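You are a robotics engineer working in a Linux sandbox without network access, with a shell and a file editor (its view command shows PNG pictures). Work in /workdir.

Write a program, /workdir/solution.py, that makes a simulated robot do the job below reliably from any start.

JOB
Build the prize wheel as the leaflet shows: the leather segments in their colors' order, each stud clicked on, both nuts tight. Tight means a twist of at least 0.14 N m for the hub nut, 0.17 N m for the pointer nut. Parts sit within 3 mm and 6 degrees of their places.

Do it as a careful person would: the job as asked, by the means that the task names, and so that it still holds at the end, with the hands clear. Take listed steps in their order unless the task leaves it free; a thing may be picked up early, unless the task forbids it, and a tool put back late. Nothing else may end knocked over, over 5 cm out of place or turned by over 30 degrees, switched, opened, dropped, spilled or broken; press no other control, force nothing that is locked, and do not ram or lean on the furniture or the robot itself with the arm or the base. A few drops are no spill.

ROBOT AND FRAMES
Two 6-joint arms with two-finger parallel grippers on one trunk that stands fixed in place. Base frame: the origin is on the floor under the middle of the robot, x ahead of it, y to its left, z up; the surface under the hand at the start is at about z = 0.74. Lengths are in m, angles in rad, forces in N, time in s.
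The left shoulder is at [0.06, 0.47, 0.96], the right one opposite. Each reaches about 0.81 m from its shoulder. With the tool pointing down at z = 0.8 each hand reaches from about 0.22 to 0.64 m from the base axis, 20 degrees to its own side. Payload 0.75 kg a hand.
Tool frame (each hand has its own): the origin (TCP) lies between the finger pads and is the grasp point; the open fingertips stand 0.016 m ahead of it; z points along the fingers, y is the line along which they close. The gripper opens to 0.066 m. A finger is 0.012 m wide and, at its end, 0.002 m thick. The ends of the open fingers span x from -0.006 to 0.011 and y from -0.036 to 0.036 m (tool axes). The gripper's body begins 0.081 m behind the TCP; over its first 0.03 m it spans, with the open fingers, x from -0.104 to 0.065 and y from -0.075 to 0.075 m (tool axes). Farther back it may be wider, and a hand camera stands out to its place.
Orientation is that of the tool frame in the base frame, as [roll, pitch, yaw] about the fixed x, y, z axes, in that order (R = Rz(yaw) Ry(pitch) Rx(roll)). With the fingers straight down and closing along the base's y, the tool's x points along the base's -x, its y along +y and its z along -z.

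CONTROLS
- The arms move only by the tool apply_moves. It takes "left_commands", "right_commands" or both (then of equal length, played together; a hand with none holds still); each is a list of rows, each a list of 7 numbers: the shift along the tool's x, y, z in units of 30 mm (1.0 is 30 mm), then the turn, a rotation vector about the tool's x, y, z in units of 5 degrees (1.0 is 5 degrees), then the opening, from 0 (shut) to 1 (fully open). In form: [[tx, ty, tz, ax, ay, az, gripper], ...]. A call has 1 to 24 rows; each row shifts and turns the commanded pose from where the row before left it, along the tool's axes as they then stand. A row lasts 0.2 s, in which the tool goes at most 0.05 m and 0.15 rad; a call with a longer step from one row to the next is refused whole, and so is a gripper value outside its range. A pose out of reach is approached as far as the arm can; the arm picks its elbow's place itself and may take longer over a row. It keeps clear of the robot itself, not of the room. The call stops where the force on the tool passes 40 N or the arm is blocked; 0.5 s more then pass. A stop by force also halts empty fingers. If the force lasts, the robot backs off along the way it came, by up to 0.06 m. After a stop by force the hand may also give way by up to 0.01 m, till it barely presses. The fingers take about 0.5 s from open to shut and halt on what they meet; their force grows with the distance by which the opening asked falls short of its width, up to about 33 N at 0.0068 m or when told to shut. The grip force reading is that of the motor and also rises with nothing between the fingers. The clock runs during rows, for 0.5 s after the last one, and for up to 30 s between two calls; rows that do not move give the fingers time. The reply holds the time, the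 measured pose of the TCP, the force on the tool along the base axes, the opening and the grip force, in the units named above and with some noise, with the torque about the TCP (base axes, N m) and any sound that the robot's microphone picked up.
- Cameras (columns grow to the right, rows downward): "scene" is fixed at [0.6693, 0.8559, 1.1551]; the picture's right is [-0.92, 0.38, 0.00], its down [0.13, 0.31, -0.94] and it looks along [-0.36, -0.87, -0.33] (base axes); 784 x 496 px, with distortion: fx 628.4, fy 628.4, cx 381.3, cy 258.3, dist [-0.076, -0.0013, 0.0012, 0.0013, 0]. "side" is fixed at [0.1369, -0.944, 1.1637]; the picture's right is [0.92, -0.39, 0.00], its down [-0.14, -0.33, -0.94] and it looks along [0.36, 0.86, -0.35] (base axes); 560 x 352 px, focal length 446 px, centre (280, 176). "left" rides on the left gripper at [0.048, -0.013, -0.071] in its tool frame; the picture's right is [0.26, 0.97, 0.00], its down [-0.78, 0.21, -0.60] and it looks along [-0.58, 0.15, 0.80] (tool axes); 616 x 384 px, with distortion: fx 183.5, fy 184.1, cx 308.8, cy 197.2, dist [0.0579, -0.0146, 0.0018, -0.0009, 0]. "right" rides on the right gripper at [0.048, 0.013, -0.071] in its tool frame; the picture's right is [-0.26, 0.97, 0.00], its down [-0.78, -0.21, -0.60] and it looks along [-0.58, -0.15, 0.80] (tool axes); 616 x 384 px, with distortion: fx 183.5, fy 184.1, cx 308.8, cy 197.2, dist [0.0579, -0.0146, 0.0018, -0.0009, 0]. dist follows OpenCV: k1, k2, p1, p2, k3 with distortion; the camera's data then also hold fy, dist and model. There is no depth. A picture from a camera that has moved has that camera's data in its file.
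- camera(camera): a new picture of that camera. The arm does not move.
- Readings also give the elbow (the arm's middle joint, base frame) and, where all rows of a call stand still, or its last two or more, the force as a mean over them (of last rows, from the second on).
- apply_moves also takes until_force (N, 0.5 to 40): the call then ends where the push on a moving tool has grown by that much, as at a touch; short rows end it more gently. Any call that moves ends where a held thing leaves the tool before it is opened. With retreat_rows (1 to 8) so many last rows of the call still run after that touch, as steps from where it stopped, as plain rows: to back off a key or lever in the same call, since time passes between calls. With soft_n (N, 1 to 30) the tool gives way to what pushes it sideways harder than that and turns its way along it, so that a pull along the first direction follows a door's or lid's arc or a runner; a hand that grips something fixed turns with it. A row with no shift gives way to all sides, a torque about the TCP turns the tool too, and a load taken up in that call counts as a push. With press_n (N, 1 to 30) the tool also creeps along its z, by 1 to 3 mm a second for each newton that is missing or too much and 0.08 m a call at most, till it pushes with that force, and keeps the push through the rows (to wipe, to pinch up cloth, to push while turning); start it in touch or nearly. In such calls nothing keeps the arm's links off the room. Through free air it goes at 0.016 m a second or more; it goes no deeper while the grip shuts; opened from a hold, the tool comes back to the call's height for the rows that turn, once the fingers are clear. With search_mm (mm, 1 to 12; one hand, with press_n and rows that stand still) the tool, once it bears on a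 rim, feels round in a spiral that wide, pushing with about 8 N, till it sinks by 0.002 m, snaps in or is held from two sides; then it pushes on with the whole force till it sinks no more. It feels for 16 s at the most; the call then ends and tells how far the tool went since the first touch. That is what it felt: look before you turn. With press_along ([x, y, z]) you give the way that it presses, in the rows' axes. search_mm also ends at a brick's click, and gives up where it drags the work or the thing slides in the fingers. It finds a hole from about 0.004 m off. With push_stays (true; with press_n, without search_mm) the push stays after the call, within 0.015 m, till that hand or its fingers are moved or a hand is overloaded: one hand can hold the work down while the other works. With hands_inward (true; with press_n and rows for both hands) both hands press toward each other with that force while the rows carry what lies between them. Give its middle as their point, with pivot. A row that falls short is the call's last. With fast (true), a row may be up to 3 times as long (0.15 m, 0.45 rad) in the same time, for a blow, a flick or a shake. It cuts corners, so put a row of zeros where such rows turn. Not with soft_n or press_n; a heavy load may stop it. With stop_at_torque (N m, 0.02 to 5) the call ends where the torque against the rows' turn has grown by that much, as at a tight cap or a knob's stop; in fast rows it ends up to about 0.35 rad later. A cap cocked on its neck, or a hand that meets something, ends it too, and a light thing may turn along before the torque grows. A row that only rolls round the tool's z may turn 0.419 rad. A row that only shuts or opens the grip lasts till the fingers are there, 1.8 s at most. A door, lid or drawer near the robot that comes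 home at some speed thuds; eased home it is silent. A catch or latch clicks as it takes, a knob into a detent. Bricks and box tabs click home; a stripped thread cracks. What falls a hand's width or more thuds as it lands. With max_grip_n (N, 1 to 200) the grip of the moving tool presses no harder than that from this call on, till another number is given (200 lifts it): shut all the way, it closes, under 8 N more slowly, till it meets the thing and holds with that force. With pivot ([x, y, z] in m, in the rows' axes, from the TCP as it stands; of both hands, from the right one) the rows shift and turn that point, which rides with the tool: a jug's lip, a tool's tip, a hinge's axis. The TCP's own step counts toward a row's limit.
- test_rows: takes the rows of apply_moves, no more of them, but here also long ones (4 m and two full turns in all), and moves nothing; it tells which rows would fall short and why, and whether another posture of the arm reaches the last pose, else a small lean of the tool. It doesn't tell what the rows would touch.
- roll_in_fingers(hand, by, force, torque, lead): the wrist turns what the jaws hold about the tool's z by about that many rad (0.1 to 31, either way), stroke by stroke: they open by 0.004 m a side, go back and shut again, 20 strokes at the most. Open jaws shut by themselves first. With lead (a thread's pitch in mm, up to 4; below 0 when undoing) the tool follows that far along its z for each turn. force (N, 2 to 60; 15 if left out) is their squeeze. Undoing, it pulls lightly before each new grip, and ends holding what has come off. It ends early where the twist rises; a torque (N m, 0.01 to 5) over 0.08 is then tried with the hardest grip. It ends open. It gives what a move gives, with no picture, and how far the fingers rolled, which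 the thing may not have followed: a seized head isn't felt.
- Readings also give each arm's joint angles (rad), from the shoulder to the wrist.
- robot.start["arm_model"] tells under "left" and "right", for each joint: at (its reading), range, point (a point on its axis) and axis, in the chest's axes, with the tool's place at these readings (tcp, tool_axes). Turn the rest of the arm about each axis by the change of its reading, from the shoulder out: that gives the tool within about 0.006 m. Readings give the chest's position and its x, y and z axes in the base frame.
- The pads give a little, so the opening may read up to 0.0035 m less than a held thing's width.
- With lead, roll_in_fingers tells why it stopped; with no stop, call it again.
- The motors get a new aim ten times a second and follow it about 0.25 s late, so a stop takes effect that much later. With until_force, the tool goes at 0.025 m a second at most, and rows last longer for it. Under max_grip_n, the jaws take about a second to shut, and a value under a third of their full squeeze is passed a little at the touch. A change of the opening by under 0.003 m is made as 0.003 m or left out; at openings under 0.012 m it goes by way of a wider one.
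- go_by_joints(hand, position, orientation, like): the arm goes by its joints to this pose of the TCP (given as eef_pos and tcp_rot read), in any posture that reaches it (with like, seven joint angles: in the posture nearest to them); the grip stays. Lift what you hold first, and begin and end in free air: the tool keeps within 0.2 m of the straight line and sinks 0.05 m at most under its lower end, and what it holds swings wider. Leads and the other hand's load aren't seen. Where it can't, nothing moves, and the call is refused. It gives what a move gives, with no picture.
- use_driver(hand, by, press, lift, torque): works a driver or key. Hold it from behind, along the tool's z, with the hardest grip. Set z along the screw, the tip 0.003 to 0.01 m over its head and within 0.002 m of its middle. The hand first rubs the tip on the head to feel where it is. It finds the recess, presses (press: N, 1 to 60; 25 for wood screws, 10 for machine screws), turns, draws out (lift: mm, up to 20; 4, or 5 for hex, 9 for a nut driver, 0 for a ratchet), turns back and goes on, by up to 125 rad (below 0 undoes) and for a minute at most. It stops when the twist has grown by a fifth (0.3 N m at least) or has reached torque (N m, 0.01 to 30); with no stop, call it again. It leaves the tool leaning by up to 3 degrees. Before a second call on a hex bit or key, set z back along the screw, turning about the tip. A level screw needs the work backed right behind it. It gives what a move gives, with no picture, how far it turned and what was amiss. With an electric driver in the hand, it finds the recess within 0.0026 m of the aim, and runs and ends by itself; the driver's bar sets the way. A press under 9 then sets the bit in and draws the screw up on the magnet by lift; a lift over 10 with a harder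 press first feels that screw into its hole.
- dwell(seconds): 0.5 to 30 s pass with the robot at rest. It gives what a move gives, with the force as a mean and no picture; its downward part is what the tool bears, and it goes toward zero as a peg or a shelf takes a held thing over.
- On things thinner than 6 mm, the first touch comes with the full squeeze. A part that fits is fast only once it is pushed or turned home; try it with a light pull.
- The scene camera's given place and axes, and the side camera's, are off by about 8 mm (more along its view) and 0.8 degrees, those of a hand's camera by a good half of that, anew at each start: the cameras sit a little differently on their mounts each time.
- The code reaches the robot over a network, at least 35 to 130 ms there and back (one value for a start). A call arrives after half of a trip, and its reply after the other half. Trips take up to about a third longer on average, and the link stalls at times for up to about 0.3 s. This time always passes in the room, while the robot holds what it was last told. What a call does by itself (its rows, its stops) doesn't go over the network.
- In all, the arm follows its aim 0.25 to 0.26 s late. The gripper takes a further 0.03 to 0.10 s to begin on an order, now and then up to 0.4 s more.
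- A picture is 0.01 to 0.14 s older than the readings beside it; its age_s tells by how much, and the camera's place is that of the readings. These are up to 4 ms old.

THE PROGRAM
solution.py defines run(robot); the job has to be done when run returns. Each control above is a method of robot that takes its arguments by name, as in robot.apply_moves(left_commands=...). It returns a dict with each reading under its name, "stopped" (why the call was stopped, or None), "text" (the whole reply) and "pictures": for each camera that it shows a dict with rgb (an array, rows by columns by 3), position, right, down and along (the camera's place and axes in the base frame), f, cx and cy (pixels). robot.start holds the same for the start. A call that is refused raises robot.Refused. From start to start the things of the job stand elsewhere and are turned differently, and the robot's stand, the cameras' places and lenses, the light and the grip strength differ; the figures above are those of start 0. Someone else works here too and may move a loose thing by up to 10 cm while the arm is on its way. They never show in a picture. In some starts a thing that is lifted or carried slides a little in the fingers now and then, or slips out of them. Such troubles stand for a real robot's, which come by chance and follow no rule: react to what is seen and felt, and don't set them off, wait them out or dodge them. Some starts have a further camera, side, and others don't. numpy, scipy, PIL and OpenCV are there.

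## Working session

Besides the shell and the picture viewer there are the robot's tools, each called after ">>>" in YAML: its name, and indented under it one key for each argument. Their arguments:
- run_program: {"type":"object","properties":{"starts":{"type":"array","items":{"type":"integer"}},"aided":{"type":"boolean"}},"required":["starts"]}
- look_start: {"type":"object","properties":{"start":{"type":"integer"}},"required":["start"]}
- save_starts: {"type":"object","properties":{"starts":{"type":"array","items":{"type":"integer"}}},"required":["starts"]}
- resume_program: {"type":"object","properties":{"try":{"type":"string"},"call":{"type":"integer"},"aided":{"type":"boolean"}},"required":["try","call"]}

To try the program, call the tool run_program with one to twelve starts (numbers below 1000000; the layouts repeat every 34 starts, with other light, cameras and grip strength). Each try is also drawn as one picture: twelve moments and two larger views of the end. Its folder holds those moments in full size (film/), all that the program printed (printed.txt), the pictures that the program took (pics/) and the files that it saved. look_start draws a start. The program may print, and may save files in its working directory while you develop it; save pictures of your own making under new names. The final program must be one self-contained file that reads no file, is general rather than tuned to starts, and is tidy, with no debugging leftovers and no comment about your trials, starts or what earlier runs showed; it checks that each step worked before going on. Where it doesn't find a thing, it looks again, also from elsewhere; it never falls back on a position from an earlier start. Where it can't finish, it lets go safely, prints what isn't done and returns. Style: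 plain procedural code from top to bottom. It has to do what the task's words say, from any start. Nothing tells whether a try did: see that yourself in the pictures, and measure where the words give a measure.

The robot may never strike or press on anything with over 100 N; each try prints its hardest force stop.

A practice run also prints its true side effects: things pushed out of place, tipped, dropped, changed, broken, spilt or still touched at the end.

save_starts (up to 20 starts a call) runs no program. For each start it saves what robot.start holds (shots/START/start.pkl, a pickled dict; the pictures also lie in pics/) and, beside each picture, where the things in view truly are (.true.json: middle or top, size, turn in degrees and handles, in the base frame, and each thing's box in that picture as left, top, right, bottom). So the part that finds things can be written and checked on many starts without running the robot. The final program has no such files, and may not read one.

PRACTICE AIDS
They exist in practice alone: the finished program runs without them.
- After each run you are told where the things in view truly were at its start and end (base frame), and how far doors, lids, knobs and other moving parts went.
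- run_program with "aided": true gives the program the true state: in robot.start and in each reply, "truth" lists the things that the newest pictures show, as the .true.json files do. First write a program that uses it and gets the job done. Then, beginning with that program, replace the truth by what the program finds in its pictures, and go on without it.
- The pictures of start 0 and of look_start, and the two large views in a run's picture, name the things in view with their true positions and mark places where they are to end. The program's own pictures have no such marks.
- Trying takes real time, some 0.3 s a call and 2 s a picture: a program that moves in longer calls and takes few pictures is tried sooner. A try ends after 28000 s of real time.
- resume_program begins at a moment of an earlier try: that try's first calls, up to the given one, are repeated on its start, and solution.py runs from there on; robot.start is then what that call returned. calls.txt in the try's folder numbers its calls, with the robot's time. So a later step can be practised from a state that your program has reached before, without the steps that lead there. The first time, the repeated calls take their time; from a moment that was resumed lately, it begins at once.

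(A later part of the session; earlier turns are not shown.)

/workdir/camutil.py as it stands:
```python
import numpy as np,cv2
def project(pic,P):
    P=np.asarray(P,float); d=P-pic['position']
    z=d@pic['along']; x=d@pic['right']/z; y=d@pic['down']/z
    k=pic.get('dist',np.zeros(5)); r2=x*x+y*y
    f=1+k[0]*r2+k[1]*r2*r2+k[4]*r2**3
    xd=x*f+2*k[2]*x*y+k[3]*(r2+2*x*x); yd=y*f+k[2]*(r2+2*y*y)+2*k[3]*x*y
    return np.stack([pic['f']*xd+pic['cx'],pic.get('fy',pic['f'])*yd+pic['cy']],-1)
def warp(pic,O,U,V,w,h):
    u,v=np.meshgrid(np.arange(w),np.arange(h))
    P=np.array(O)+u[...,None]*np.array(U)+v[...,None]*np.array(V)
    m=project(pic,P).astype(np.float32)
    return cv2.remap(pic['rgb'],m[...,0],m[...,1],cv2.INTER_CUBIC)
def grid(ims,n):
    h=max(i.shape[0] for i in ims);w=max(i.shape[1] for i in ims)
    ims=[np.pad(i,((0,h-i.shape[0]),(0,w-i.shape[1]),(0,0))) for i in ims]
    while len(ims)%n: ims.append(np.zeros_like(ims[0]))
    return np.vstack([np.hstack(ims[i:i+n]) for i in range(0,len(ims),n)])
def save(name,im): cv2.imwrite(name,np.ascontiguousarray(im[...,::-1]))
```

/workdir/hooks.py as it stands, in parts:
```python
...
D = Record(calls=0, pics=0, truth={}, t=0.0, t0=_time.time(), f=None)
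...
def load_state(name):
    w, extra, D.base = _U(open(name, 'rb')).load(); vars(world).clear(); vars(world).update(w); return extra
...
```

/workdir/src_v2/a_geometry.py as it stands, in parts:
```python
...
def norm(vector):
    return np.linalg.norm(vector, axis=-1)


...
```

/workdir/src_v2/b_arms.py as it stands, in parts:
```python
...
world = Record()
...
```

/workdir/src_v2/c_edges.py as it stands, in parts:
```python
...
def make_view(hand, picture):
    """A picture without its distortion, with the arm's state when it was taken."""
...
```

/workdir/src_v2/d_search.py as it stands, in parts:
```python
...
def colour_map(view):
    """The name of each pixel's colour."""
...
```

```bash
cd /workdir; cat > t42.py <<'E'
import pickle,sys,numpy as np
np.set_printoptions(precision=2,suppress=True,linewidth=220)
for s in (251,253):
    O=pickle.load(open(f'runs/030_start{s}/out.pkl','rb'))
    print(O[0][2],O[0][3])
    d=np.array([np.r_[np.subtract(o[2][0],o[3][0]),(np.subtract(o[2][1],o[3][1])+3.14159)%6.28318-3.14159,np.subtract(o[2][2],o[3][2])] for o in O])*1e3
    print('reading noise',d.std(0)/2**.5, 'mean',d.mean(0))
    for n in ('right','left'):
        for v in ('now','still','ramp','long','far'):
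            R=[o for o in O if o[0]==n and o[1]==v][1:]
            a=np.array([o[2][0] for o in R])*1e3;b=np.array([o[3][0] for o in R])*1e3;j=np.array([o[3][2] for o in R])*1e3
            c=np.array([np.subtract(o[4][0],o[3][0]) for o in R if o[4]])*1e3
            print(n,v,'mean',b.mean(0),'sd',a.std(0),b.std(0),'j',j.std(0),'creep',c.mean(0),c.std(0))
E
python3 t42.py
```

```text
([0.4497, -0.0994, 0.8989], [-3.134, 0.005, -2.381], [0.763, 0.71, 0.0, 1.026, -0.007, 1.4, 0.002]) ([0.4491, -0.0994, 0.8983], [-3.134, 0.006, -2.379], [0.763, 0.71, 0.0, 1.028, -0.007, 1.398, 0.002])
reading noise [0.21 0.17 0.6  0.53 1.68 0.59 0.49 1.04 0.   0.96 0.35 1.08 0.41] mean [ 0.31 -0.01  0.71  0.03  1.54  0.05 -0.29 -1.    0.   -0.81 -0.11  0.   -0.21]
right now mean [ 449.5  -100.29  898.57] sd [0.99 0.66 0.73] [0.91 0.74 0.65] j [2.39 3.93 0.   6.76 2.61 3.34 2.56] creep [ 0.72  0.85 -7.7 ] [0.36 0.36 0.69]
right still mean [450.26 -99.37 899.93] sd [0.66 0.57 0.67] [0.62 0.58 0.67] j [0.9  2.75 0.   5.26 2.17 3.46 0.99] creep [ 0.13  0.17 -8.3 ] [0.53 0.41 0.55]
right ramp mean [ 449.66 -100.84  898.9 ] sd [0.65 0.42 0.87] [0.63 0.37 0.83] j [0.9  1.29 0.   3.69 0.9  1.73 2.51] creep [-0.12  0.65 -7.52] [0.48 0.22 0.86]
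right long mean [ 449.59 -100.79  899.37] sd [0.57 0.49 1.06] [0.52 0.44 0.93] j [1.46 2.1  0.   4.52 2.13 3.07 1.88] creep [ 0.13  0.15 -7.23] [0.73 0.5  1.41]
right far mean [ 448.81 -100.04  900.66] sd [0.81 0.71 1.26] [0.89 0.81 1.5 ] j [1.58 2.43 0.   4.19 1.98 2.56 1.84] creep [-0.15 -0.13 -8.42] [0.38 0.6  1.4 ]
left now mean [470.29  -1.09 899.3 ] sd [0.53 0.92 1.92] [0.59 1.05 1.71] j [ 1.6   7.94  0.   18.44  1.46 12.87  1.46] creep [ 0.5  -0.75 -7.85] [0.52 0.56 1.42]
left still mean [469.36  -1.31 899.19] sd [1.3  0.57 2.47] [1.29 0.5  2.35] j [1.68 5.42 0.   8.94 1.5  5.31 1.88] creep [ 1.25 -1.73 -5.7 ] [0.82 0.69 1.44]
left ramp mean [469.5   -2.69 898.29] sd [0.66 0.9  2.3 ] [0.6  0.84 2.12] j [0.9  4.54 0.   7.78 1.6  4.34 0.49] creep [ 0.57 -1.02 -7.15] [1.06 1.15 2.67]
left long mean [469.33  -4.13 898.3 ] sd [0.81 0.7  1.56] [0.72 0.65 1.26] j [0.83 3.18 0.   4.2  1.46 5.8  1.83] creep [-0.2  -0.85 -7.28] [0.5  0.96 1.59]
left far mean [468.33  -4.84 900.41] sd [0.73 0.86 1.11] [0.55 0.97 1.28] j [2.12 6.39 0.   9.15 2.19 6.33 1.76] creep [ 0.3  -0.85 -8.55] [0.17 0.67 1.82]
([0.4491, -0.1007, 0.8995], [3.14, 0.0, -2.382], [0.759, 0.71, 0.0, 1.026, 0.002, 1.407, -0.002]) ([0.449, -0.1009, 0.8988], [3.14, -0.002, -2.382], [0.759, 0.71, 0.0, 1.026, 0.002, 1.407, -0.002])
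reading noise [0.22 0.21 0.45 0.69 1.83 0.51 0.41 1.02 0.   0.79 0.64 1.5  0.41] mean [ 0.28 -0.03  0.63 -0.03  1.74 -0.1  -0.21 -0.85  0.   -0.62 -0.33 -0.43 -0.21]
right now mean [ 449.89 -102.27  899.06] sd [0.48 0.61 1.1 ] [0.44 0.56 0.91] j [1.05 3.51 0.   5.92 1.68 3.55 1.36] creep [ 0.5   0.57 -7.83] [0.12 0.3  1.29]
right still mean [ 449.9  -102.24  899.06] sd [0.72 0.52 1.07] [0.67 0.56 1.02] j [0.35 3.6  0.   5.13 2.76 3.52 2.  ] creep [ 0.08  0.15 -8.12] [0.42 0.33 1.1 ]
right ramp mean [ 449.64 -102.1   899.54] sd [0.43 0.46 0.99] [0.41 0.42 0.91] j [0.49 2.5  0.   3.65 2.07 3.56 1.4 ] creep [-0.35  0.   -8.65] [0.5  0.7  0.52]
right long mean [ 449.09 -103.13  899.67] sd [0.6  0.48 0.88] [0.85 0.55 0.94] j [0.7  1.36 0.   2.05 1.93 3.25 2.17] creep [-0.25  0.13 -8.23] [0.6  0.39 0.87]
right far mean [ 448.4  -102.1   900.99] sd [0.85 0.79 0.43] [0.76 0.72 0.48] j [2.07 2.64 0.   4.71 2.05 3.2  3.53] creep [ 0.2   0.2  -8.48] [0.19 0.21 0.25]
left now mean [470.24  -0.74 896.6 ] sd [0.73 0.63 1.59] [0.88 0.68 1.76] j [0.35 4.07 0.   9.28 2.05 4.28 2.98] creep [ -0.88   0.68 -11.98] [0.33 0.52 2.02]
left still mean [468.81   0.51 896.21] sd [0.67 0.95 1.53] [0.62 1.   1.73] j [ 1.25  6.79  0.   11.89  1.29  5.96  3.24] creep [ 0.45 -0.88 -6.93] [0.38 0.46 1.54]
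left ramp mean [469.24  -0.94 897.07] sd [0.65 0.75 1.06] [0.61 0.69 0.97] j [0.99 2.05 0.   3.68 1.91 4.72 1.76] creep [ 0.48 -0.82 -6.43] [0.62 0.85 1.6 ]
left long mean [469.01  -1.39 896.61] sd [0.67 0.55 1.65] [0.88 0.49 1.7 ] j [0.9  2.56 0.   4.76 1.73 2.51 0.99] creep [ 0.52 -0.57 -6.73] [0.26 0.33 0.39]
left far mean [467.74  -1.99 897.59] sd [0.51 0.66 1.97] [0.65 0.91 2.12] j [ 0.99  5.31  0.   11.41  1.05  5.67  1.91] creep [ 0.7  -0.97 -7.38] [0.65 0.75 2.42]
```

```bash
cd /workdir; for s in $(seq 204 215); do echo == $s; grep -h "TROUBLE\|not found\|Trouble\|DONE\|END" runs/028_start$s/log.txt | cut -c1-130 | head -24; done; ls runs/028_start204 | head -20; du -sh runs
```

```text
== 204
[370 583] TROUBLE the left arm was stopped: stopped in row 1 (left hand): the force on the tool passed its limit at 40 N (the read
[693 1121] TROUBLE the stud 2 was not heard to click
[784 1222] TROUBLE the stud 6 was not heard to click
[831 1290] TROUBLE the cover has slid in the fingers
[985 1522] TROUBLE the cover does not find its pin
    raise Trouble('the wheel does not turn as it should')
<run_path>.Trouble: the wheel does not turn as it should
[1534 2515] END 280 pics 5914 s real
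== 205
[490 729] TROUBLE the stud 4 does not find its pin
[615 950] TROUBLE the fingers missed the stud 6
[635 987] TROUBLE the fingers missed the stud 6
[1215 2082] DONE
[1215 2082] END 261 pics 3569 s real
== 206
[301 434] TROUBLE the yellow is out of reach
[308 453] TROUBLE the yellow is out of reach
[314 468] TROUBLE the yellow is out of reach
[320 483] TROUBLE the yellow is out of reach
[326 499] TROUBLE the yellow is out of reach
    raise Trouble(f'the {name} could not be mounted')
<run_path>.Trouble: the yellow could not be mounted
[326 499] END 82 pics 817 s real
== 207
[287 439] TROUBLE the yellow is not where it was
[295 458] TROUBLE the yellow is not where it was
[302 475] TROUBLE the yellow is not where it was
[323 516] TROUBLE the yellow cannot be gripped as planned
[1165 2030] DONE
[1165 2030] END 256 pics 3593 s real
== 208
[538 770] TROUBLE the stud 3 does not find its pin
[1297 2173] DONE
[1297 2173] END 255 pics 3976 s real
== 209
[34 59] not found yellow 0
[34 59] not found yellow 1
[67 150] not found yellow 2
[100 210] not found yellow 3
    raise Trouble(f'the {name} is not to be found')
<run_path>.Trouble: the yellow is not to be found
[100 210] END 42 pics 365 s real
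== 210
[317 471] TROUBLE the stud 2 cannot be gripped as planned
[608 1002] not found stud 5 0
[632 1070] not found stud 5 1
[673 1154] TROUBLE the stud 5 cannot be set upright
[682 1181] TROUBLE the stud 5 cannot be set upright
[691 1208] TROUBLE the stud 5 cannot be set upright
[712 1259] TROUBLE the fingers missed the stud 5
[721 1278] not found stud 5 0
[728 1298] not found stud 5 1
[780 1413] not found stud 5 2
[831 1521] not found stud 5 3
[831 1521] TROUBLE the stud 5 is not to be found
    raise Trouble(f'the {name} could not be mounted')
<run_path>.Trouble: the stud 5 could not be mounted
[831 1521] END 242 pics 2020 s real
== 211
[790 1226] TROUBLE the stud 4 was not heard to click
[814 1254] TROUBLE the right arm was stopped: stopped in row 2 (right hand): the force on the tool passed its limit at 40 N (the r
[1281 2154] TROUBLE the right arm was stopped: stopped in row 19 (right hand): the held thing left the tool; the commanded pose is
[1284 2157] TROUBLE the pointer nut is not where it was
[1290 2171] not found pointer nut 0
[1297 2190] not found pointer nut 1
[1350 2306] not found pointer nut 2
[1402 2415] not found pointer nut 3
[1402 2415] TROUBLE the pointer nut is not to be found
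[1409 2437] not found pointer nut 0
[1416 2456] not found pointer nut 1
[1469 2573] not found pointer nut 2
[1521 2681] not found pointer nut 3
[1521 2681] TROUBLE the pointer nut is not to be found
[1528 2703] not found pointer nut 0
[1535 2723] not found pointer nut 1
[1588 2838] not found pointer nut 2
[1640 2947] not found pointer nut 3
[1640 2947] TROUBLE the pointer nut is not to be found
    raise Trouble(f'the {name} could not be mounted')
<run_path>.Trouble: the pointer nut could not be mounted
[1640 2947] END 388 pics 5882 s real
== 212
[34 58] not found yellow 0
[34 58] not found yellow 1
[1168 2017] TROUBLE the right arm was stopped: stopped in row 15 (right hand): the held thing left the tool; the commanded pose is
[1171 2022] TROUBLE the pointer nut is not where it was
[1177 2036] not found pointer nut 0
[1191 2074] not found pointer nut 1
[1244 2193] not found pointer nut 2
[1296 2302] not found pointer nut 3
[1296 2302] TROUBLE the pointer nut is not to be found
[1303 2324] not found pointer nut 0
[1317 2364] not found pointer nut 1
[1370 2482] not found pointer nut 2
[1422 2590] not found pointer nut 3
[1422 2590] TROUBLE the pointer nut is not to be found
[1429 2613] not found pointer nut 0
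[1443 2652] not found pointer nut 1
[1496 2770] not found pointer nut 2
[1548 2878] not found pointer nut 3
[1548 2878] TROUBLE the pointer nut is not to be found
    raise Trouble(f'the {name} could not be mounted')
<run_path>.Trouble: the pointer nut could not be mounted
[1548 2878] END 396 pics 5099 s real
== 213
[843 1307] TROUBLE the right arm was stopped: stopped in row 2 (right hand): the held thing left the tool; the commanded pose is n
[988 1527] TROUBLE the cover does not find its pin
[1406 2333] DONE
[1406 2333] END 255 pics 5891 s real
== 214
[914 1513] TROUBLE the left arm was stopped: stopped in row 5 (left hand): the held thing left the tool; the commanded pose is now
[919 1523] not found arrow 0
[1125 1933] DONE
[1125 1933] END 243 pics 3371 s real
== 215
[61 128] TROUBLE the fingers missed the bush
[67 141] not found bush 0
[80 176] not found bush 1
[118 259] not found bush 2
[156 335] not found bush 3
[156 335] TROUBLE the bush is not to be found
[162 350] not found bush 0
[175 385] not found bush 1
[213 466] not found bush 2
[251 544] not found bush 3
[251 544] TROUBLE the bush is not to be found
[257 558] not found bush 0
[270 594] not found bush 1
[308 676] not found bush 2
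[346 754] not found bush 3
[346 754] TROUBLE the bush is not to be found
[352 768] not found bush 0
[365 803] not found bush 1
[403 885] not found bush 2
[441 962] not found bush 3
[441 962] TROUBLE the bush is not to be found
    raise Trouble(f'the {name} could not be mounted')
<run_path>.Trouble: the bush could not be mounted
[441 962] END 175 pics 1017 s real
calls.txt
drives.pkl
film
film.png
log.txt
pics
printed.txt
snap001.pkl
snap002.pkl
snap003.pkl
snap004.pkl
snap005.pkl
snap006.pkl
snap007.pkl
snap008.pkl
snap009.pkl
snap010.pkl
snap011.pkl
snap012.pkl
snap013.pkl
6.8G	runs
```

```bash
cd /workdir; df -h . | tail -1; cat > t43.py <<'E'
from dev import *
D.robot=None
for d in sorted(glob.glob('runs/%s_start*'%sys.argv[1])):
    last={};ev=[]
    for f in sorted(glob.glob(d+'/snap*.pkl')):
        hn,pic,T=load_state(f)
        held=[h.held.name for h in world.hands.values() if h.held]
        for t in T:
            n=t['name'];c=np.array(t['centre'])
            if 'stud' in n: continue
            if n in last and norm(c-last[n][0])>0.012 and abs(c[2]-last[n][0][2])<0.014 and c[2]<0.805 and not any(h.split()[0] in n for h in held+last[n][1]):
                ev.append((D.base,n,((c-last[n][0])*1e3).round().tolist(),t['yaw']-last[n][2]))
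            last[n]=(c,held,t['yaw'])
    print(d,[e for e in ev if not('segment' in e[1] and abs(e[2][2])<1 and 0)][:14])
E
python3 t43.py 028 2>&1 | cut -c1-900
```

```text
/dev/vda        252G  8.5G   73G  11% /
runs/028_start204 [(206, 'red leather segment', [10.0, -54.0, 0.0], -308.0), (206, 'cream leather segment', [52.0, -17.0, 0.0], 53.0), (206, 'blue leather segment', [41.0, 37.0, 0.0], 53.0), (206, 'green leather segment', [-41.0, -36.0, 0.0], 52.0), (214, 'red leather segment', [45.0, -24.0, 0.0], 48.0), (214, 'cream leather segment', [42.0, 26.0, 0.0], 48.0), (214, 'blue leather segment', [-1.0, 50.0, 0.0], 47.0), (214, 'green leather segment', [1.0, -51.0, 0.0], -312.0), (364, 'blue leather segment', [-1.0, -16.0, 0.0], -15.0), (364, 'black leather segment', [15.0, 8.0, 1.0], -15.0), (364, 'green leather segment', [0.0, 16.0, -1.0], 345.0), (374, 'red leather segment', [-13.0, 14.0, -2.0], -18.0), (374, 'cream leather segment', [-19.0, -4.0, -2.0], -18.0), (374, 'blue leather segment', [-7.0, -19.0, 0.0], -18.0)]
runs/028_start205 [(195, 'red leather segment', [1.0, -48.0, 0.0], -314.0), (195, 'cream leather segment', [42.0, -23.0, 0.0], 45.0), (195, 'blue leather segment', [40.0, 24.0, 0.0], 46.0), (195, 'green leather segment', [-42.0, -24.0, 0.0], 45.0), (348, 'red leather segment', [24.0, -28.0, 0.0], 36.0), (348, 'cream leather segment', [36.0, 8.0, 0.0], 34.0), (348, 'blue leather segment', [13.0, 37.0, 0.0], 35.0), (348, 'yellow leather segment', [-25.0, 30.0, 0.0], 36.0), (348, 'black leather segment', [-37.0, -6.0, 0.0], 36.0), (348, 'green leather segment', [-13.0, -35.0, 0.0], 35.0), (356, 'red leather segment', [38.0, -10.0, 0.0], 37.0), (356, 'cream leather segment', [28.0, 28.0, 0.0], 37.0), (356, 'blue leather segment', [-11.0, 38.0, 0.0], 37.0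), (356, 'yellow leather segment', [-38.0, 9.0, 0.0], 37.0)]
runs/028_start206 [(122, 'blue leather segment', [33.0, -23.0, 0.0], 37.0), (130, 'blue leather segment', [38.0, 2.0, 0.0], 35.0), (163, 'red leather segment', [-39.0, -3.0, 0.0], -33.0), (174, 'cream leather segment', [37.0, -14.0, 0.0], 36.0), (174, 'blue leather segment', [30.0, 25.0, 0.0], 36.0), (182, 'cream leather segment', [36.0, 10.0, 0.0], 35.0), (182, 'blue leather segment', [9.0, 35.0, 0.0], 35.0), (253, 'red leather segment', [58.0, 1.0, 0.0], 54.0), (253, 'cream leather segment', [27.0, 50.0, 0.0], 54.0), (253, 'blue leather segment', [-30.0, 48.0, 0.0], 54.0), (253, 'green leather segment', [30.0, -48.0, 0.0], 54.0), (261, 'red leather segment', [31.0, 42.0, 0.0], 50.0), (261, 'cream leather segment', [-21.0, 47.0, 0.0], 50.0), (261, 'blue leather segment', [-52.0, 6.0, 0.0], 51.0)]
runs/028_start207 [(116, 'blue leather segment', [25.0, -28.0, 0.0], 36.0), (124, 'blue leather segment', [40.0, -7.0, 0.0], 38.0), (160, 'cream leather segment', [43.0, -23.0, 0.0], 46.0), (160, 'blue leather segment', [42.0, 26.0, 0.0], 46.0), (168, 'cream leather segment', [45.0, 13.0, 0.0], 45.0), (168, 'blue leather segment', [11.0, 45.0, 0.0], 45.0), (238, 'red leather segment', [56.0, 0.0, 0.0], 53.0), (238, 'cream leather segment', [27.0, 48.0, 0.0], 53.0), (238, 'blue leather segment', [-28.0, 47.0, 0.0], 53.0), (238, 'green leather segment', [27.0, -47.0, 0.0], 52.0), (246, 'red leather segment', [34.0, 44.0, 0.0], 52.0), (246, 'cream leather segment', [-21.0, 50.0, 0.0], 52.0), (246, 'blue leather segment', [-54.0, 6.0, 0.0], 52.0), (246, 'green leather segment', [54.0, -7.0, 0.0], 53.0)]
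runs/028_start208 [(162, 'red leather segment', [-16.0, 6.0, 0.0], -23.0), (227, 'red leather segment', [20.0, -49.0, 0.0], -308.0), (227, 'cream leather segment', [54.0, -8.0, 0.0], 52.0), (227, 'blue leather segment', [34.0, 43.0, 0.0], 52.0), (227, 'green leather segment', [-34.0, -42.0, 0.0], 52.0), (235, 'red leather segment', [49.0, -16.0, 0.0], 50.0), (235, 'cream leather segment', [39.0, 36.0, 0.0], 50.0), (235, 'blue leather segment', [-11.0, 50.0, 0.0], 50.0), (235, 'green leather segment', [11.0, -51.0, 0.0], -311.0), (271, 'red leather segment', [50.0, 37.0, 0.0], 60.0), (271, 'cream leather segment', [-8.0, 63.0, 0.0], 61.0), (271, 'blue leather segment', [-57.0, 25.0, 0.0], 61.0), (271, 'black leather segment', [6.0, -62.0, 0.0], -300.0), (271, 'green leather segment', [57.0, -25.0, 0.0], 61.0)]
runs/028_start209 []
runs/028_start210 [(201, 'red leather segment', [19.0, -59.0, 0.0], -301.0), (201, 'cream leather segment', [60.0, -13.0, 0.0], 58.0), (201, 'blue leather segment', [40.0, 45.0, 0.0], 58.0), (201, 'green leather segment', [-40.0, -45.0, 0.0], 58.0), (209, 'red leather segment', [58.0, -14.0, 0.0], 57.0), (209, 'cream leather segment', [42.0, 42.0, 0.0], 58.0), (209, 'blue leather segment', [-16.0, 57.0, 0.0], 58.0), (209, 'green leather segment', [16.0, -58.0, 0.0], -302.0), (243, 'red leather segment', [44.0, 43.0, 0.0], 59.0), (243, 'cream leather segment', [-14.0, 59.0, 0.0], 58.0), (243, 'blue leather segment', [-57.0, 17.0, 0.0], 58.0), (243, 'black leather segment', [15.0, -58.0, 0.0], -301.0), (243, 'green leather segment', [58.0, -16.0, 0.0], 59.0)]
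runs/028_start211 [(212, 'cream leather segment', [37.0, -12.0, 0.0], 36.0), (212, 'blue leather segment', [29.0, 26.0, 0.0], 37.0), (212, 'green leather segment', [-29.0, -25.0, 0.0], 36.0), (220, 'cream leather segment', [37.0, 12.0, 0.0], 37.0), (220, 'blue leather segment', [8.0, 38.0, 0.0], 36.0), (220, 'green leather segment', [-9.0, -38.0, 0.0], -323.0), (288, 'cream leather segment', [25.0, 39.0, 0.0], 43.0), (288, 'blue leather segment', [-21.0, 40.0, 0.0], 43.0), (288, 'black leather segment', [-24.0, -39.0, 0.0], 41.0), (288, 'green leather segment', [21.0, -40.0, 0.0], 43.0), (544, 'cream leather segment', [-51.0, -46.0, 0.0], -66.0), (544, 'blue leather segment', [14.0, -66.0, 0.0], -66.0), (544, 'yellow leather segment', [64.0, -21.0, 0.0], -66.0), (544, 'black leather segment', [50.0, 45.0, 0.0], -66.0)]
runs/028_start212 [(211, 'red leather segment', [-16.0, -35.0, 0.0], 35.0), (211, 'cream leather segment', [22.0, -31.0, 0.0], 36.0), (211, 'blue leather segment', [38.0, 3.0, 0.0], 35.0), (219, 'red leather segment', [8.0, -40.0, 0.0], -321.0), (219, 'cream leather segment', [37.0, -13.0, 0.0], 37.0), (219, 'blue leather segment', [30.0, 27.0, 0.0], 38.0), (250, 'red leather segment', [53.0, -29.0, 0.0], 58.0), (250, 'cream leather segment', [53.0, 31.0, 0.0], 58.0), (250, 'blue leather segment', [0.0, 61.0, 0.0], 58.0), (250, 'green leather segment', [0.0, -61.0, 0.0], -302.0), (290, 'red leather segment', [52.0, 31.0, 0.0], 58.0), (290, 'cream leather segment', [0.0, 61.0, 0.0], 58.0), (290, 'blue leather segment', [-53.0, 30.0, 0.0], 58.0), (290, 'black leather segment', [0.0, -61.0, 0.0], -302.0)]
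runs/028_start213 [(49, 'wheel plinth', [-73.0, 12.0, 0.0], 1.0), (63, 'wheel plinth', [-58.0, 25.0, 0.0], 0.0), (735, 'red leather segment', [-24.0, 50.0, 0.0], 307.0), (735, 'cream leather segment', [-55.0, 4.0, 0.0], -53.0), (735, 'blue leather segment', [-32.0, -45.0, 0.0], -53.0), (735, 'yellow leather segment', [24.0, -51.0, 0.0], -53.0), (735, 'black leather segment', [55.0, -5.0, 0.0], -53.0), (735, 'green leather segment', [32.0, 45.0, 0.0], -51.0), (743, 'red leather segment', [24.0, 48.0, 0.0], -50.0), (743, 'cream leather segment', [-29.0, 44.0, 0.0], -51.0), (743, 'blue leather segment', [-52.0, -3.0, 0.0], -50.0), (743, 'yellow leather segment', [-24.0, -47.0, 0.0], -51.0), (743, 'black leather segment', [29.0, -44.0, 0.0], -51.0), (743, 'green leather segment', [54.0, 3.0, 0.0], -51.0)]
runs/028_start214 [(144, 'cream leather segment', [12.0, -27.0, 0.0], 27.0), (144, 'blue leather segment', [29.0, -1.0, 0.0], 28.0), (177, 'red leather segment', [8.0, -60.0, 0.0], -303.0), (177, 'cream leather segment', [57.0, -23.0, 0.0], 59.0), (177, 'blue leather segment', [48.0, 38.0, 0.0], 58.0), (185, 'red leather segment', [58.0, -25.0, 0.0], 60.0), (185, 'cream leather segment', [50.0, 38.0, 0.0], 60.0), (185, 'blue leather segment', [-8.0, 61.0, 0.0], 60.0), (257, 'red leather segment', [49.0, 39.0, 0.0], 60.0), (257, 'cream leather segment', [-9.0, 62.0, 0.0], 59.0), (257, 'blue leather segment', [-57.0, 23.0, 0.0], 60.0), (257, 'black leather segment', [8.0, -61.0, 0.0], -301.0), (257, 'green leather segment', [56.0, -22.0, 0.0], 59.0), (469, 'red leather segment', [-72.0, -34.0, 0.0], -80.0)]
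runs/028_start215 [(50, 'wheel plinth', [-83.0, 66.0, 0.0], 4.0), (50, 'hub cover', [-9.0, 28.0, 0.0], -21.0)]
```

```bash
cd /workdir; sed -i 's/c\[2\]<0.805 and/(c[2]<0.785 or "plinth" in n) and/' t43.py; python3 t43.py 028 2>&1 | cut -c1-700; python3 t43.py 029 2>&1 | cut -c1-500; grep -v "look\|poise" runs/028_start215/log.txt | head -20 | cut -c1-200
```

```text
runs/028_start204 [(624, 'wheel plinth', [-32.0, -143.0, 0.0], 1.0), (624, 'nylon bush', [-33.0, -144.0, 0.0], 2.0)]
runs/028_start205 [(777, 'wheel plinth', [-35.0, -98.0, 0.0], 4.0), (777, 'nylon bush', [-35.0, -100.0, 0.0], 4.0)]
runs/028_start206 [(163, 'red leather segment', [-39.0, -3.0, 0.0], -33.0)]
runs/028_start207 [(282, 'yellow leather segment', [-4.0, -59.0, 1.0], 344.0), (350, 'yellow leather segment', [-15.0, -33.0, -9.0], -35.0), (661, 'wheel plinth', [-36.0, -249.0, 0.0], 2.0), (661, 'nylon bush', [-36.0, -250.0, 0.0], 1.0)]
runs/028_start208 [(162, 'red leather segment', [-16.0, 6.0, 0.0], -23.0), (770, 'wheel plinth', [-34.0, -166.0, 0.0], 1.0), (770, 'nylon bush', [-34.0, -166.0, 0.0], 2.0)]
runs/028_start209 []
runs/028_start210 []
runs/028_start211 [(700, 'wheel plinth', [-36.0, -101.0, 0.0], 2.0), (700, 'nylon bush', [-36.0, -103.0, 0.0], 2.0), (1040, 'pointer arrow', [-29.0, 51.0, 0.0], -34.0)]
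runs/028_start212 [(640, 'wheel plinth', [-31.0, -170.0, 0.0], -2.0), (640, 'nylon bush', [-31.0, -169.0, 0.0], -2.0)]
runs/028_start213 [(49, 'wheel plinth', [-73.0, 12.0, 0.0], 1.0), (63, 'wheel plinth', [-58.0, 25.0, 0.0], 0.0), (1232, 'pointer arrow', [-1.0, -69.0, 0.0], 30.0)]
runs/028_start214 [(623, 'wheel plinth', [-32.0, -172.0, 0.0], 2.0), (623, 'nylon bush', [-33.0, -173.0, 0.0], 0.0)]
runs/028_start215 [(50, 'wheel plinth', [-83.0, 66.0, 0.0], 4.0), (50, 'hub cover', [-9.0, 28.0, 0.0], -21.0)]
runs/029_start247 [(50, 'wheel plinth', [-19.0, 0.0, 0.0], 0.0), (91, 'pointer arrow', [-58.0, -42.0, 0.0], 20.0)]
runs/029_start251 []
runs/029_start253 []
runs/029_start254 []
runs/029_start256 []
runs/029_start257 []
runs/029_start264 [(50, 'wheel plinth', [-49.0, -28.0, 0.0], 1.0), (99, 'pointer arrow', [-12.0, -21.0, 0.0], 18.0), (111, 'pointer arrow', [-35.0, -10.0, 0.0], 23.0)]
runs/029_start269 [(240, 'hub cover', [10.0, 44.0, 0.0], 0.0), (243, 'hub cover', [8.0, 38.0, 0.0], -2.0)]
[34 61] spots pointer nut [0.68 0.46 0.45 0.39 0.37 0.3  0.28 0.27]
[34 61] spots stud [0.71 0.68 0.64 0.49 0.47 0.35 0.32 0.28]
[34 61] missing [] [array([ 5.034, -0.051, -0.107], dtype=float32), array([ 5.174, -0.078, -0.119], dtype=float32)]
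[34 61] STATE survey call 34
[34 61] DRAG right 15 [-0.04  0.03  0.  ]
[42 101] grasp plinth [-0.5 -0.2  0.6  0.3 -0.1 -0.1]
[44 104] dragged [-0.083  0.068 -0.001] [16.6  8.3 -2.1]
[50 111] plinth [0.438 0.005 0.752] -175.77492661346454 plinth [0.414, 0.0, 0.8] y95 t0 z0.752; disc [0.534, 0.336, 0.769] y-176 t0 z0.752
[50 111] PLAN bush ('left', 10, 0, np.float64(1.82))
[60 127] grasp bush [-11.   -0.1 -14.9   0.3  -0.8  -0.1]
[61 128] opening 0.0
[61 128] TROUBLE the fingers missed the bush
[67 141] not found bush 0
[80 176] not found bush 1
[118 259] not found bush 2
[156 335] not found bush 3
[156 335] TROUBLE the bush is not to be found
[162 350] not found bush 0
[175 385] not found bush 1
[213 466] not found bush 2
```

```bash
cd /workdir; sed -n '/PLAN cover/,$p' runs/029_start269/log.txt | grep -v poise | cut -c1-200 | head -40; echo; sed -n '/PLAN yellow/,/STATE yellow_held/p' runs/028_start207/log.txt | cut -c1-200 | head -90
```

```text
[238 407] PLAN cover ('left', 20, 0, np.float64(1.65))
[240 411] look cove-27 mat+97
[240 411] TROUBLE the cover is not where it was
[243 416] look mat+99
[246 423] look mat+98
[246 423] not found cover 0
[249 432] look mat+99
[251 436] look mat+99
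[253 441] look mat+100
[256 449] look mat+99
[259 456] look mat+99
[259 456] not found cover 1
[292 515] not found cover 2
[327 582] look mat+99
[330 589] look mat+99
[330 589] located cover [0.54  0.214 0.76 ] lean 0 T:[-9.  3.  1.] y93 t0 z[0.752, 0.77]
[330 589] PLAN cover ('left', 20, 0, np.float64(1.66))
[332 594] look cove+87 mat+95
[334 595] look cove+81
[338 601] grasp cover [-0.2 -0.6  0.3 -0.1  0.   0. ]
[341 603] look cove+79
[341 603] held 0.0507 [-1.3  0.5  1.4 -0.5 -0.2 -0.3]
[341 603] STATE cover_held call 341
[343 607] look cove+85 plin+90 disc+76 blue?77 crea+87
[347 611] look cove+87 plin+98 disc+69 blue?77 crea+89
[349 613] look cove+88 plin?98 disc+76 blue?77 crea+90
[349 613] ready [ 0.2  0.2 28.5 -0.   0.1  0.1]
[350 615] touch [-1.4  0.4  4.9  0.1  0.1  0.1]
[351 616] bear [-1.3  0.2  1.7  0.1  0.2  0.1]
[352 617] lower [-1.2  0.1  1.4  0.   0.2 -0.3] [ 0.9 -1.7  5.9]
[353 617] look cove+86 plin+77 disc+71 blue+73 crea+78
[353 617] check [-0.7  0.5  1.2 -0.2 -0.1 -0.3]
[357 621] look plin+86 disc+81 blue?73 crea+94 cove+69
[357 621] LEFT cover [ 0.4 -0.3  0.5  0.7  0.7 -0. ] T:[-7.  5. -1.] y75 t0 z[0.812, 0.83]
[357 621] STATE cover call 357
[357 621] DONE
[357 621] END 116 pics 707 s real

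[273 410] PLAN yellow None
[275 416] look yell+66
[278 421] stroke [-2.1  1.1 -4.  -0.1 -0.3 -0.1] [-0.9 10.1 -7.  -1.4 -0.4 -0.7]
[282 426] look mat+95
[285 433] look mat+77
[285 433] located yellow [ 0.661 -0.361  0.74 ] lean 16 T:[-2. -4. 15.] y171 t16 z[0.739, 0.772]
[285 433] PLAN yellow None
[287 439] look yell-50
[287 439] TROUBLE the yellow is not where it was
[290 445] look mat+83
[293 452] look mat+68
[293 452] located yellow [ 0.658 -0.366  0.748] lean 15 T:[1. 1. 7.] y171 t16 z[0.739, 0.772]
[293 452] PLAN yellow None
[295 458] look yell-52
[295 458] TROUBLE the yellow is not where it was
[297 463] look mat+84
[300 470] look mat+70
[300 470] located yellow [ 0.658 -0.368  0.743] lean 16 T:[ 1.  3. 12.] y171 t16 z[0.739, 0.772]
[300 470] PLAN yellow None
[302 475] look yell-53
[302 475] TROUBLE the yellow is not where it was
[304 481] look mat+83
[307 488] look mat+71
[307 488] located yellow [ 0.656 -0.364  0.749] lean 5 T:[ 3. -1.  6.] y171 t16 z[0.739, 0.772]
[307 488] PLAN yellow None
[309 493] look yell+63
[312 497] stroke [-3.9 -1.2 -6.6  0.2 -0.8 -0.1] [-3.8  8.2 -8.7 -1.1 -0.9 -0.4]
[316 503] look mat+98
[319 510] look mat+80
[319 510] located yellow [ 0.655 -0.368  0.749] lean 7 T:[ 2. -3.  7.] y155 t16 z[0.737, 0.774]
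[319 510] PLAN yellow ('right', 30, 0, np.float64(6.28))
[321 515] look yell+59 mat?80
[323 516] look yell-48
[323 516] TROUBLE the yellow cannot be gripped as planned
[326 524] look mat+99
[329 530] look mat+79
[329 530] located yellow [ 0.657 -0.368  0.745] lean 7 T:[ 0. -3. 11.] y155 t16 z[0.737, 0.774]
[329 530] PLAN yellow None
[331 536] look yell+59
[334 541] stroke [-5.9 -2.3 -9.9  0.3 -1.2 -0.2] [ -8.    6.9 -10.7  -1.2  -1.7  -0.2]
[338 546] look mat+93
[341 553] look mat+80
[341 553] located yellow [ 0.65  -0.38   0.752] lean 24 T:[8. 1. 4.] y138 t16 z[0.735, 0.776]
[341 553] PLAN yellow None
[343 558] look yell+61
[346 563] stroke [-4.3  2.9 -3.8 -0.3 -0.8  0.2] [ 2.2  2.3 -1.5 -0.3  0.4 -0.2]
[350 569] look mat+99
[353 575] look mat+78
[353 575] located yellow [ 0.639 -0.412  0.745] lean 2 T:[ 4. -0.  2.] y103 t0 z[0.74, 0.754]
[353 575] PLAN yellow ('right', 15, 0, np.float64(5.06))
[355 580] look yell+84 mat+71
[357 582] look yell+73
[360 585] grasp yellow [-8.  -0.5 -9.8 -0.1 -1.1 -0.1]
[363 587] look yell+82
[363 587] held 0.0546 [  0.2   7.3 -11.5   0.8   0.4  -1.6]
[363 587] STATE yellow_held call 363
```

```bash
cd /workdir; cat > t44.py <<'E'
from dev import *
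D.robot=None
PAL=np.array([(90,110,160),(200,170,120),(50,60,70),(120,70,30),(200,200,200),(180,150,50),(255,130,0),(255,0,0),(0,200,0),(0,0,0),(255,255,0),(0,0,255),(255,240,200)],np.uint8)
def views_of_run(run,s,nums,state='st_survey.pkl'):
    pics=[]
    for n in nums:
        hn,pic,T=load_state(f'/workdir/runs/{run}_start{s}/snap{n:03d}.pkl');pics.append((hn,pic,world.hands[hn].opening,T))
    if state: load_state(f'/workdir/runs/{run}_start{s}/{state}')
    out=[]
    for hn,pic,o,T in pics:
        world.hands[hn].opening=o;v=make_view(world.hands[hn],pic);v.truth=T;out.append(v)
    return out
if __name__=='__main__':
    ims=[]
    for s in (209,212):
        V=views_of_run('028',s,range(1,15),'st_end.pkl')
        for v in (V[10],V[11]):
            ims+=[v.rgb.clip(0,255).astype(np.uint8),PAL[colour_map(v)]]
        print(s,[(t['name'],t['centre']) for t in V[11].truth if 'yellow' in t['name']])
    save(grid(ims,2),'v/a.png')
E
python3 t44.py; cat camutil.py | head -40
```

```text
209 [('yellow leather segment', [0.577, -0.358, 0.759])]
212 [('yellow leather segment', [0.561, -0.438, 0.759])]
import numpy as np,cv2
def project(pic,P):
    P=np.asarray(P,float); d=P-pic['position']
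    z=d@pic['along']; x=d@pic['right']/z; y=d@pic['down']/z
    k=pic.get('dist',np.zeros(5)); r2=x*x+y*y
    f=1+k[0]*r2+k[1]*r2*r2+k[4]*r2**3
    xd=x*f+2*k[2]*x*y+k[3]*(r2+2*x*x); yd=y*f+k[2]*(r2+2*y*y)+2*k[3]*x*y
    return np.stack([pic['f']*xd+pic['cx'],pic.get('fy',pic['f'])*yd+pic['cy']],-1)
def warp(pic,O,U,V,w,h):
    u,v=np.meshgrid(np.arange(w),np.arange(h))
    P=np.array(O)+u[...,None]*np.array(U)+v[...,None]*np.array(V)
    m=project(pic,P).astype(np.float32)
    return cv2.remap(pic['rgb'],m[...,0],m[...,1],cv2.INTER_CUBIC)
def grid(ims,n):
    h=max(i.shape[0] for i in ims);w=max(i.shape[1] for i in ims)
    ims=[np.pad(i,((0,h-i.shape[0]),(0,w-i.shape[1]),(0,0))) for i in ims]
    while len(ims)%n: ims.append(np.zeros_like(ims[0]))
    return np.vstack([np.hstack(ims[i:i+n]) for i in range(0,len(ims),n)])
def save(name,im): cv2.imwrite(name,np.ascontiguousarray(im[...,::-1]))Traceback (most recent call last):
  File "/workdir/t44.py", line 20, in <module>
    save(grid(ims,2),'v/a.png')
    ~~~~^^^^^^^^^^^^^^^^^^^^^^^
  File "/workdir/camutil.py", line 19, in save
    def save(name,im): cv2.imwrite(name,np.ascontiguousarray(im[...,::-1]))
                                                             ~~^^^^^^^^^^
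TypeError: string indices must be integers, not 'tuple'
```

```bash
cd /workdir; sed -i "s/save(grid(ims,2),'v\/a.png')/save('v\/a.png',grid(ims,2))/" t44.py; python3 t44.py
```

```text
209 [('yellow leather segment', [0.577, -0.358, 0.759])]
212 [('yellow leather segment', [0.561, -0.438, 0.759])]
```

View /workdir/v/a.png

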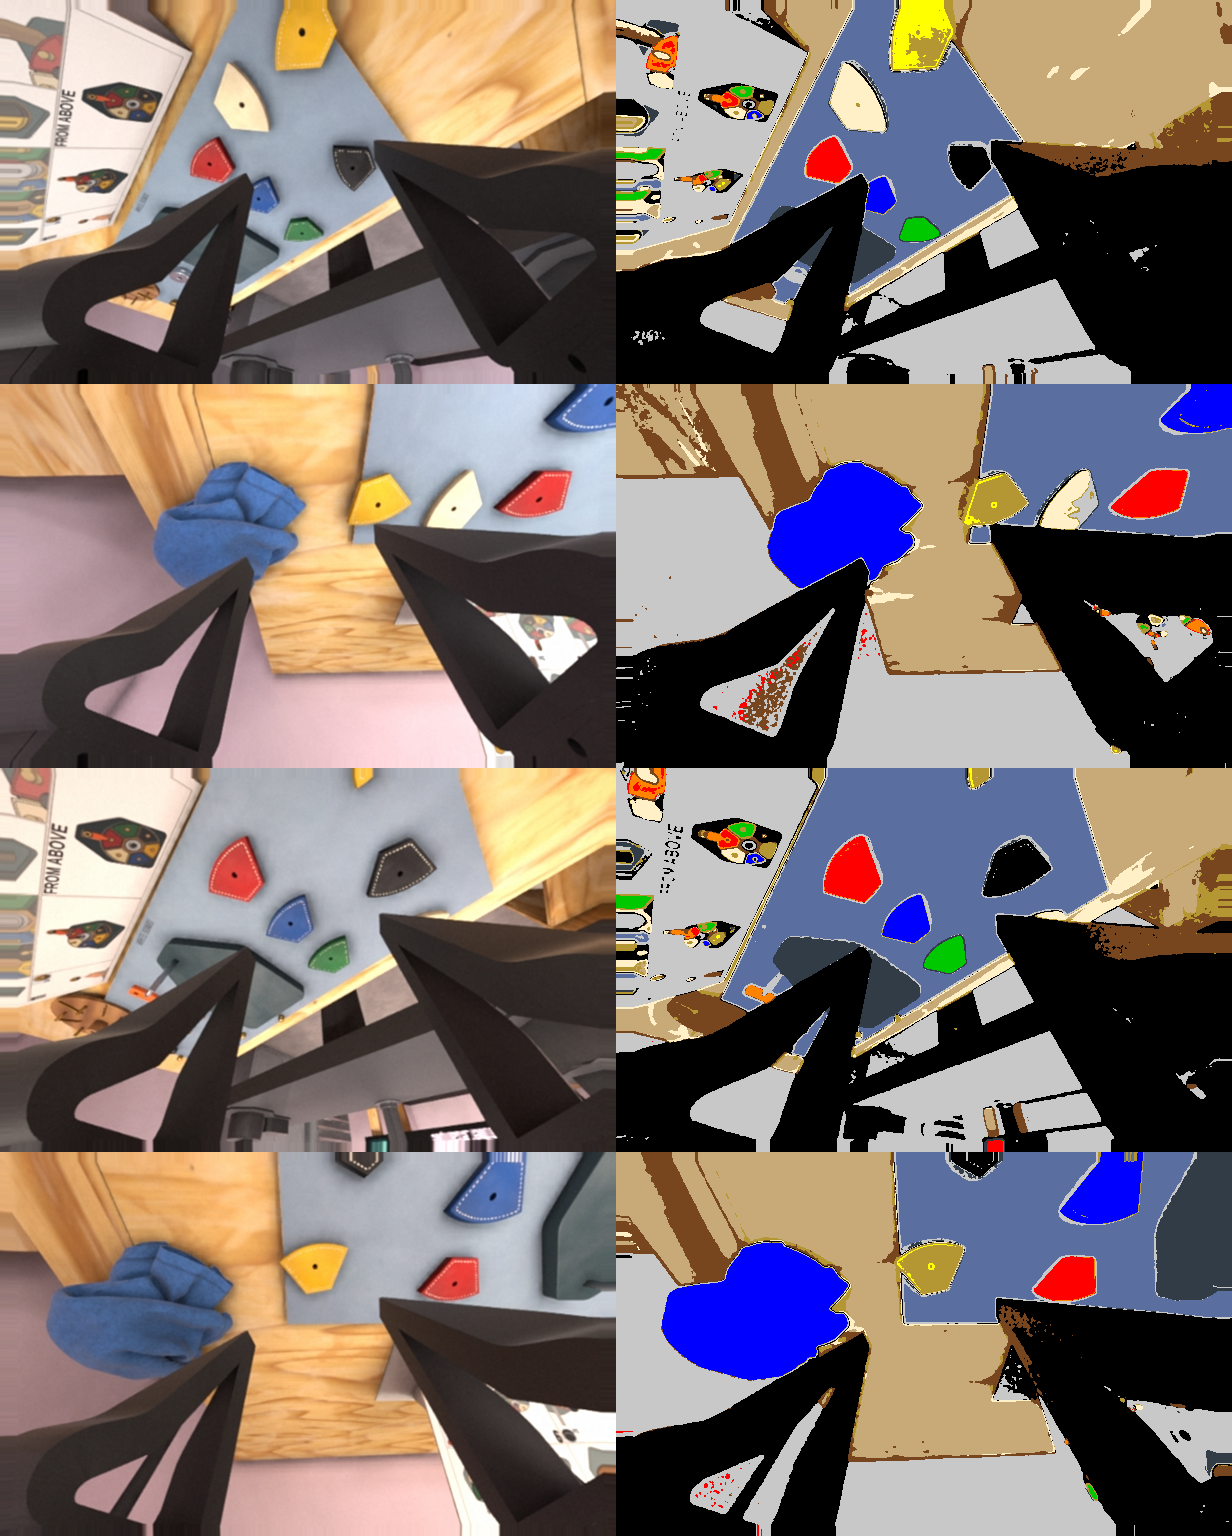

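```bash
cd /workdir; cat > t45.py <<'E'
from t44 import *
import re
def nums_between(run,s,a,b):
    out=[]
    for f in sorted(glob.glob(f'/workdir/runs/{run}_start{s}/snap*.pkl')):
        load_state(f)
        if a<=D.base<=b: out.append(int(f[-7:-4]))
        if D.base>b: break
    return out
if __name__=='__main__':
    ims=[]
    for run,s,a,b in (('029',269,249,259),('028',215,50,67)):
        N=nums_between(run,s,a,b);print(N)
        V=views_of_run(run,s,N,'st_end.pkl')
        for v in V[:5]:
            ims+=[v.rgb.clip(0,255).astype(np.uint8)[:260,60:560],PAL[colour_map(v)][:260,60:560]]
    save('v/a.png',grid(ims,4))
E
python3 t45.py
```

```text
[74, 75, 76, 77, 78]
[17, 18, 19, 20, 21]
```

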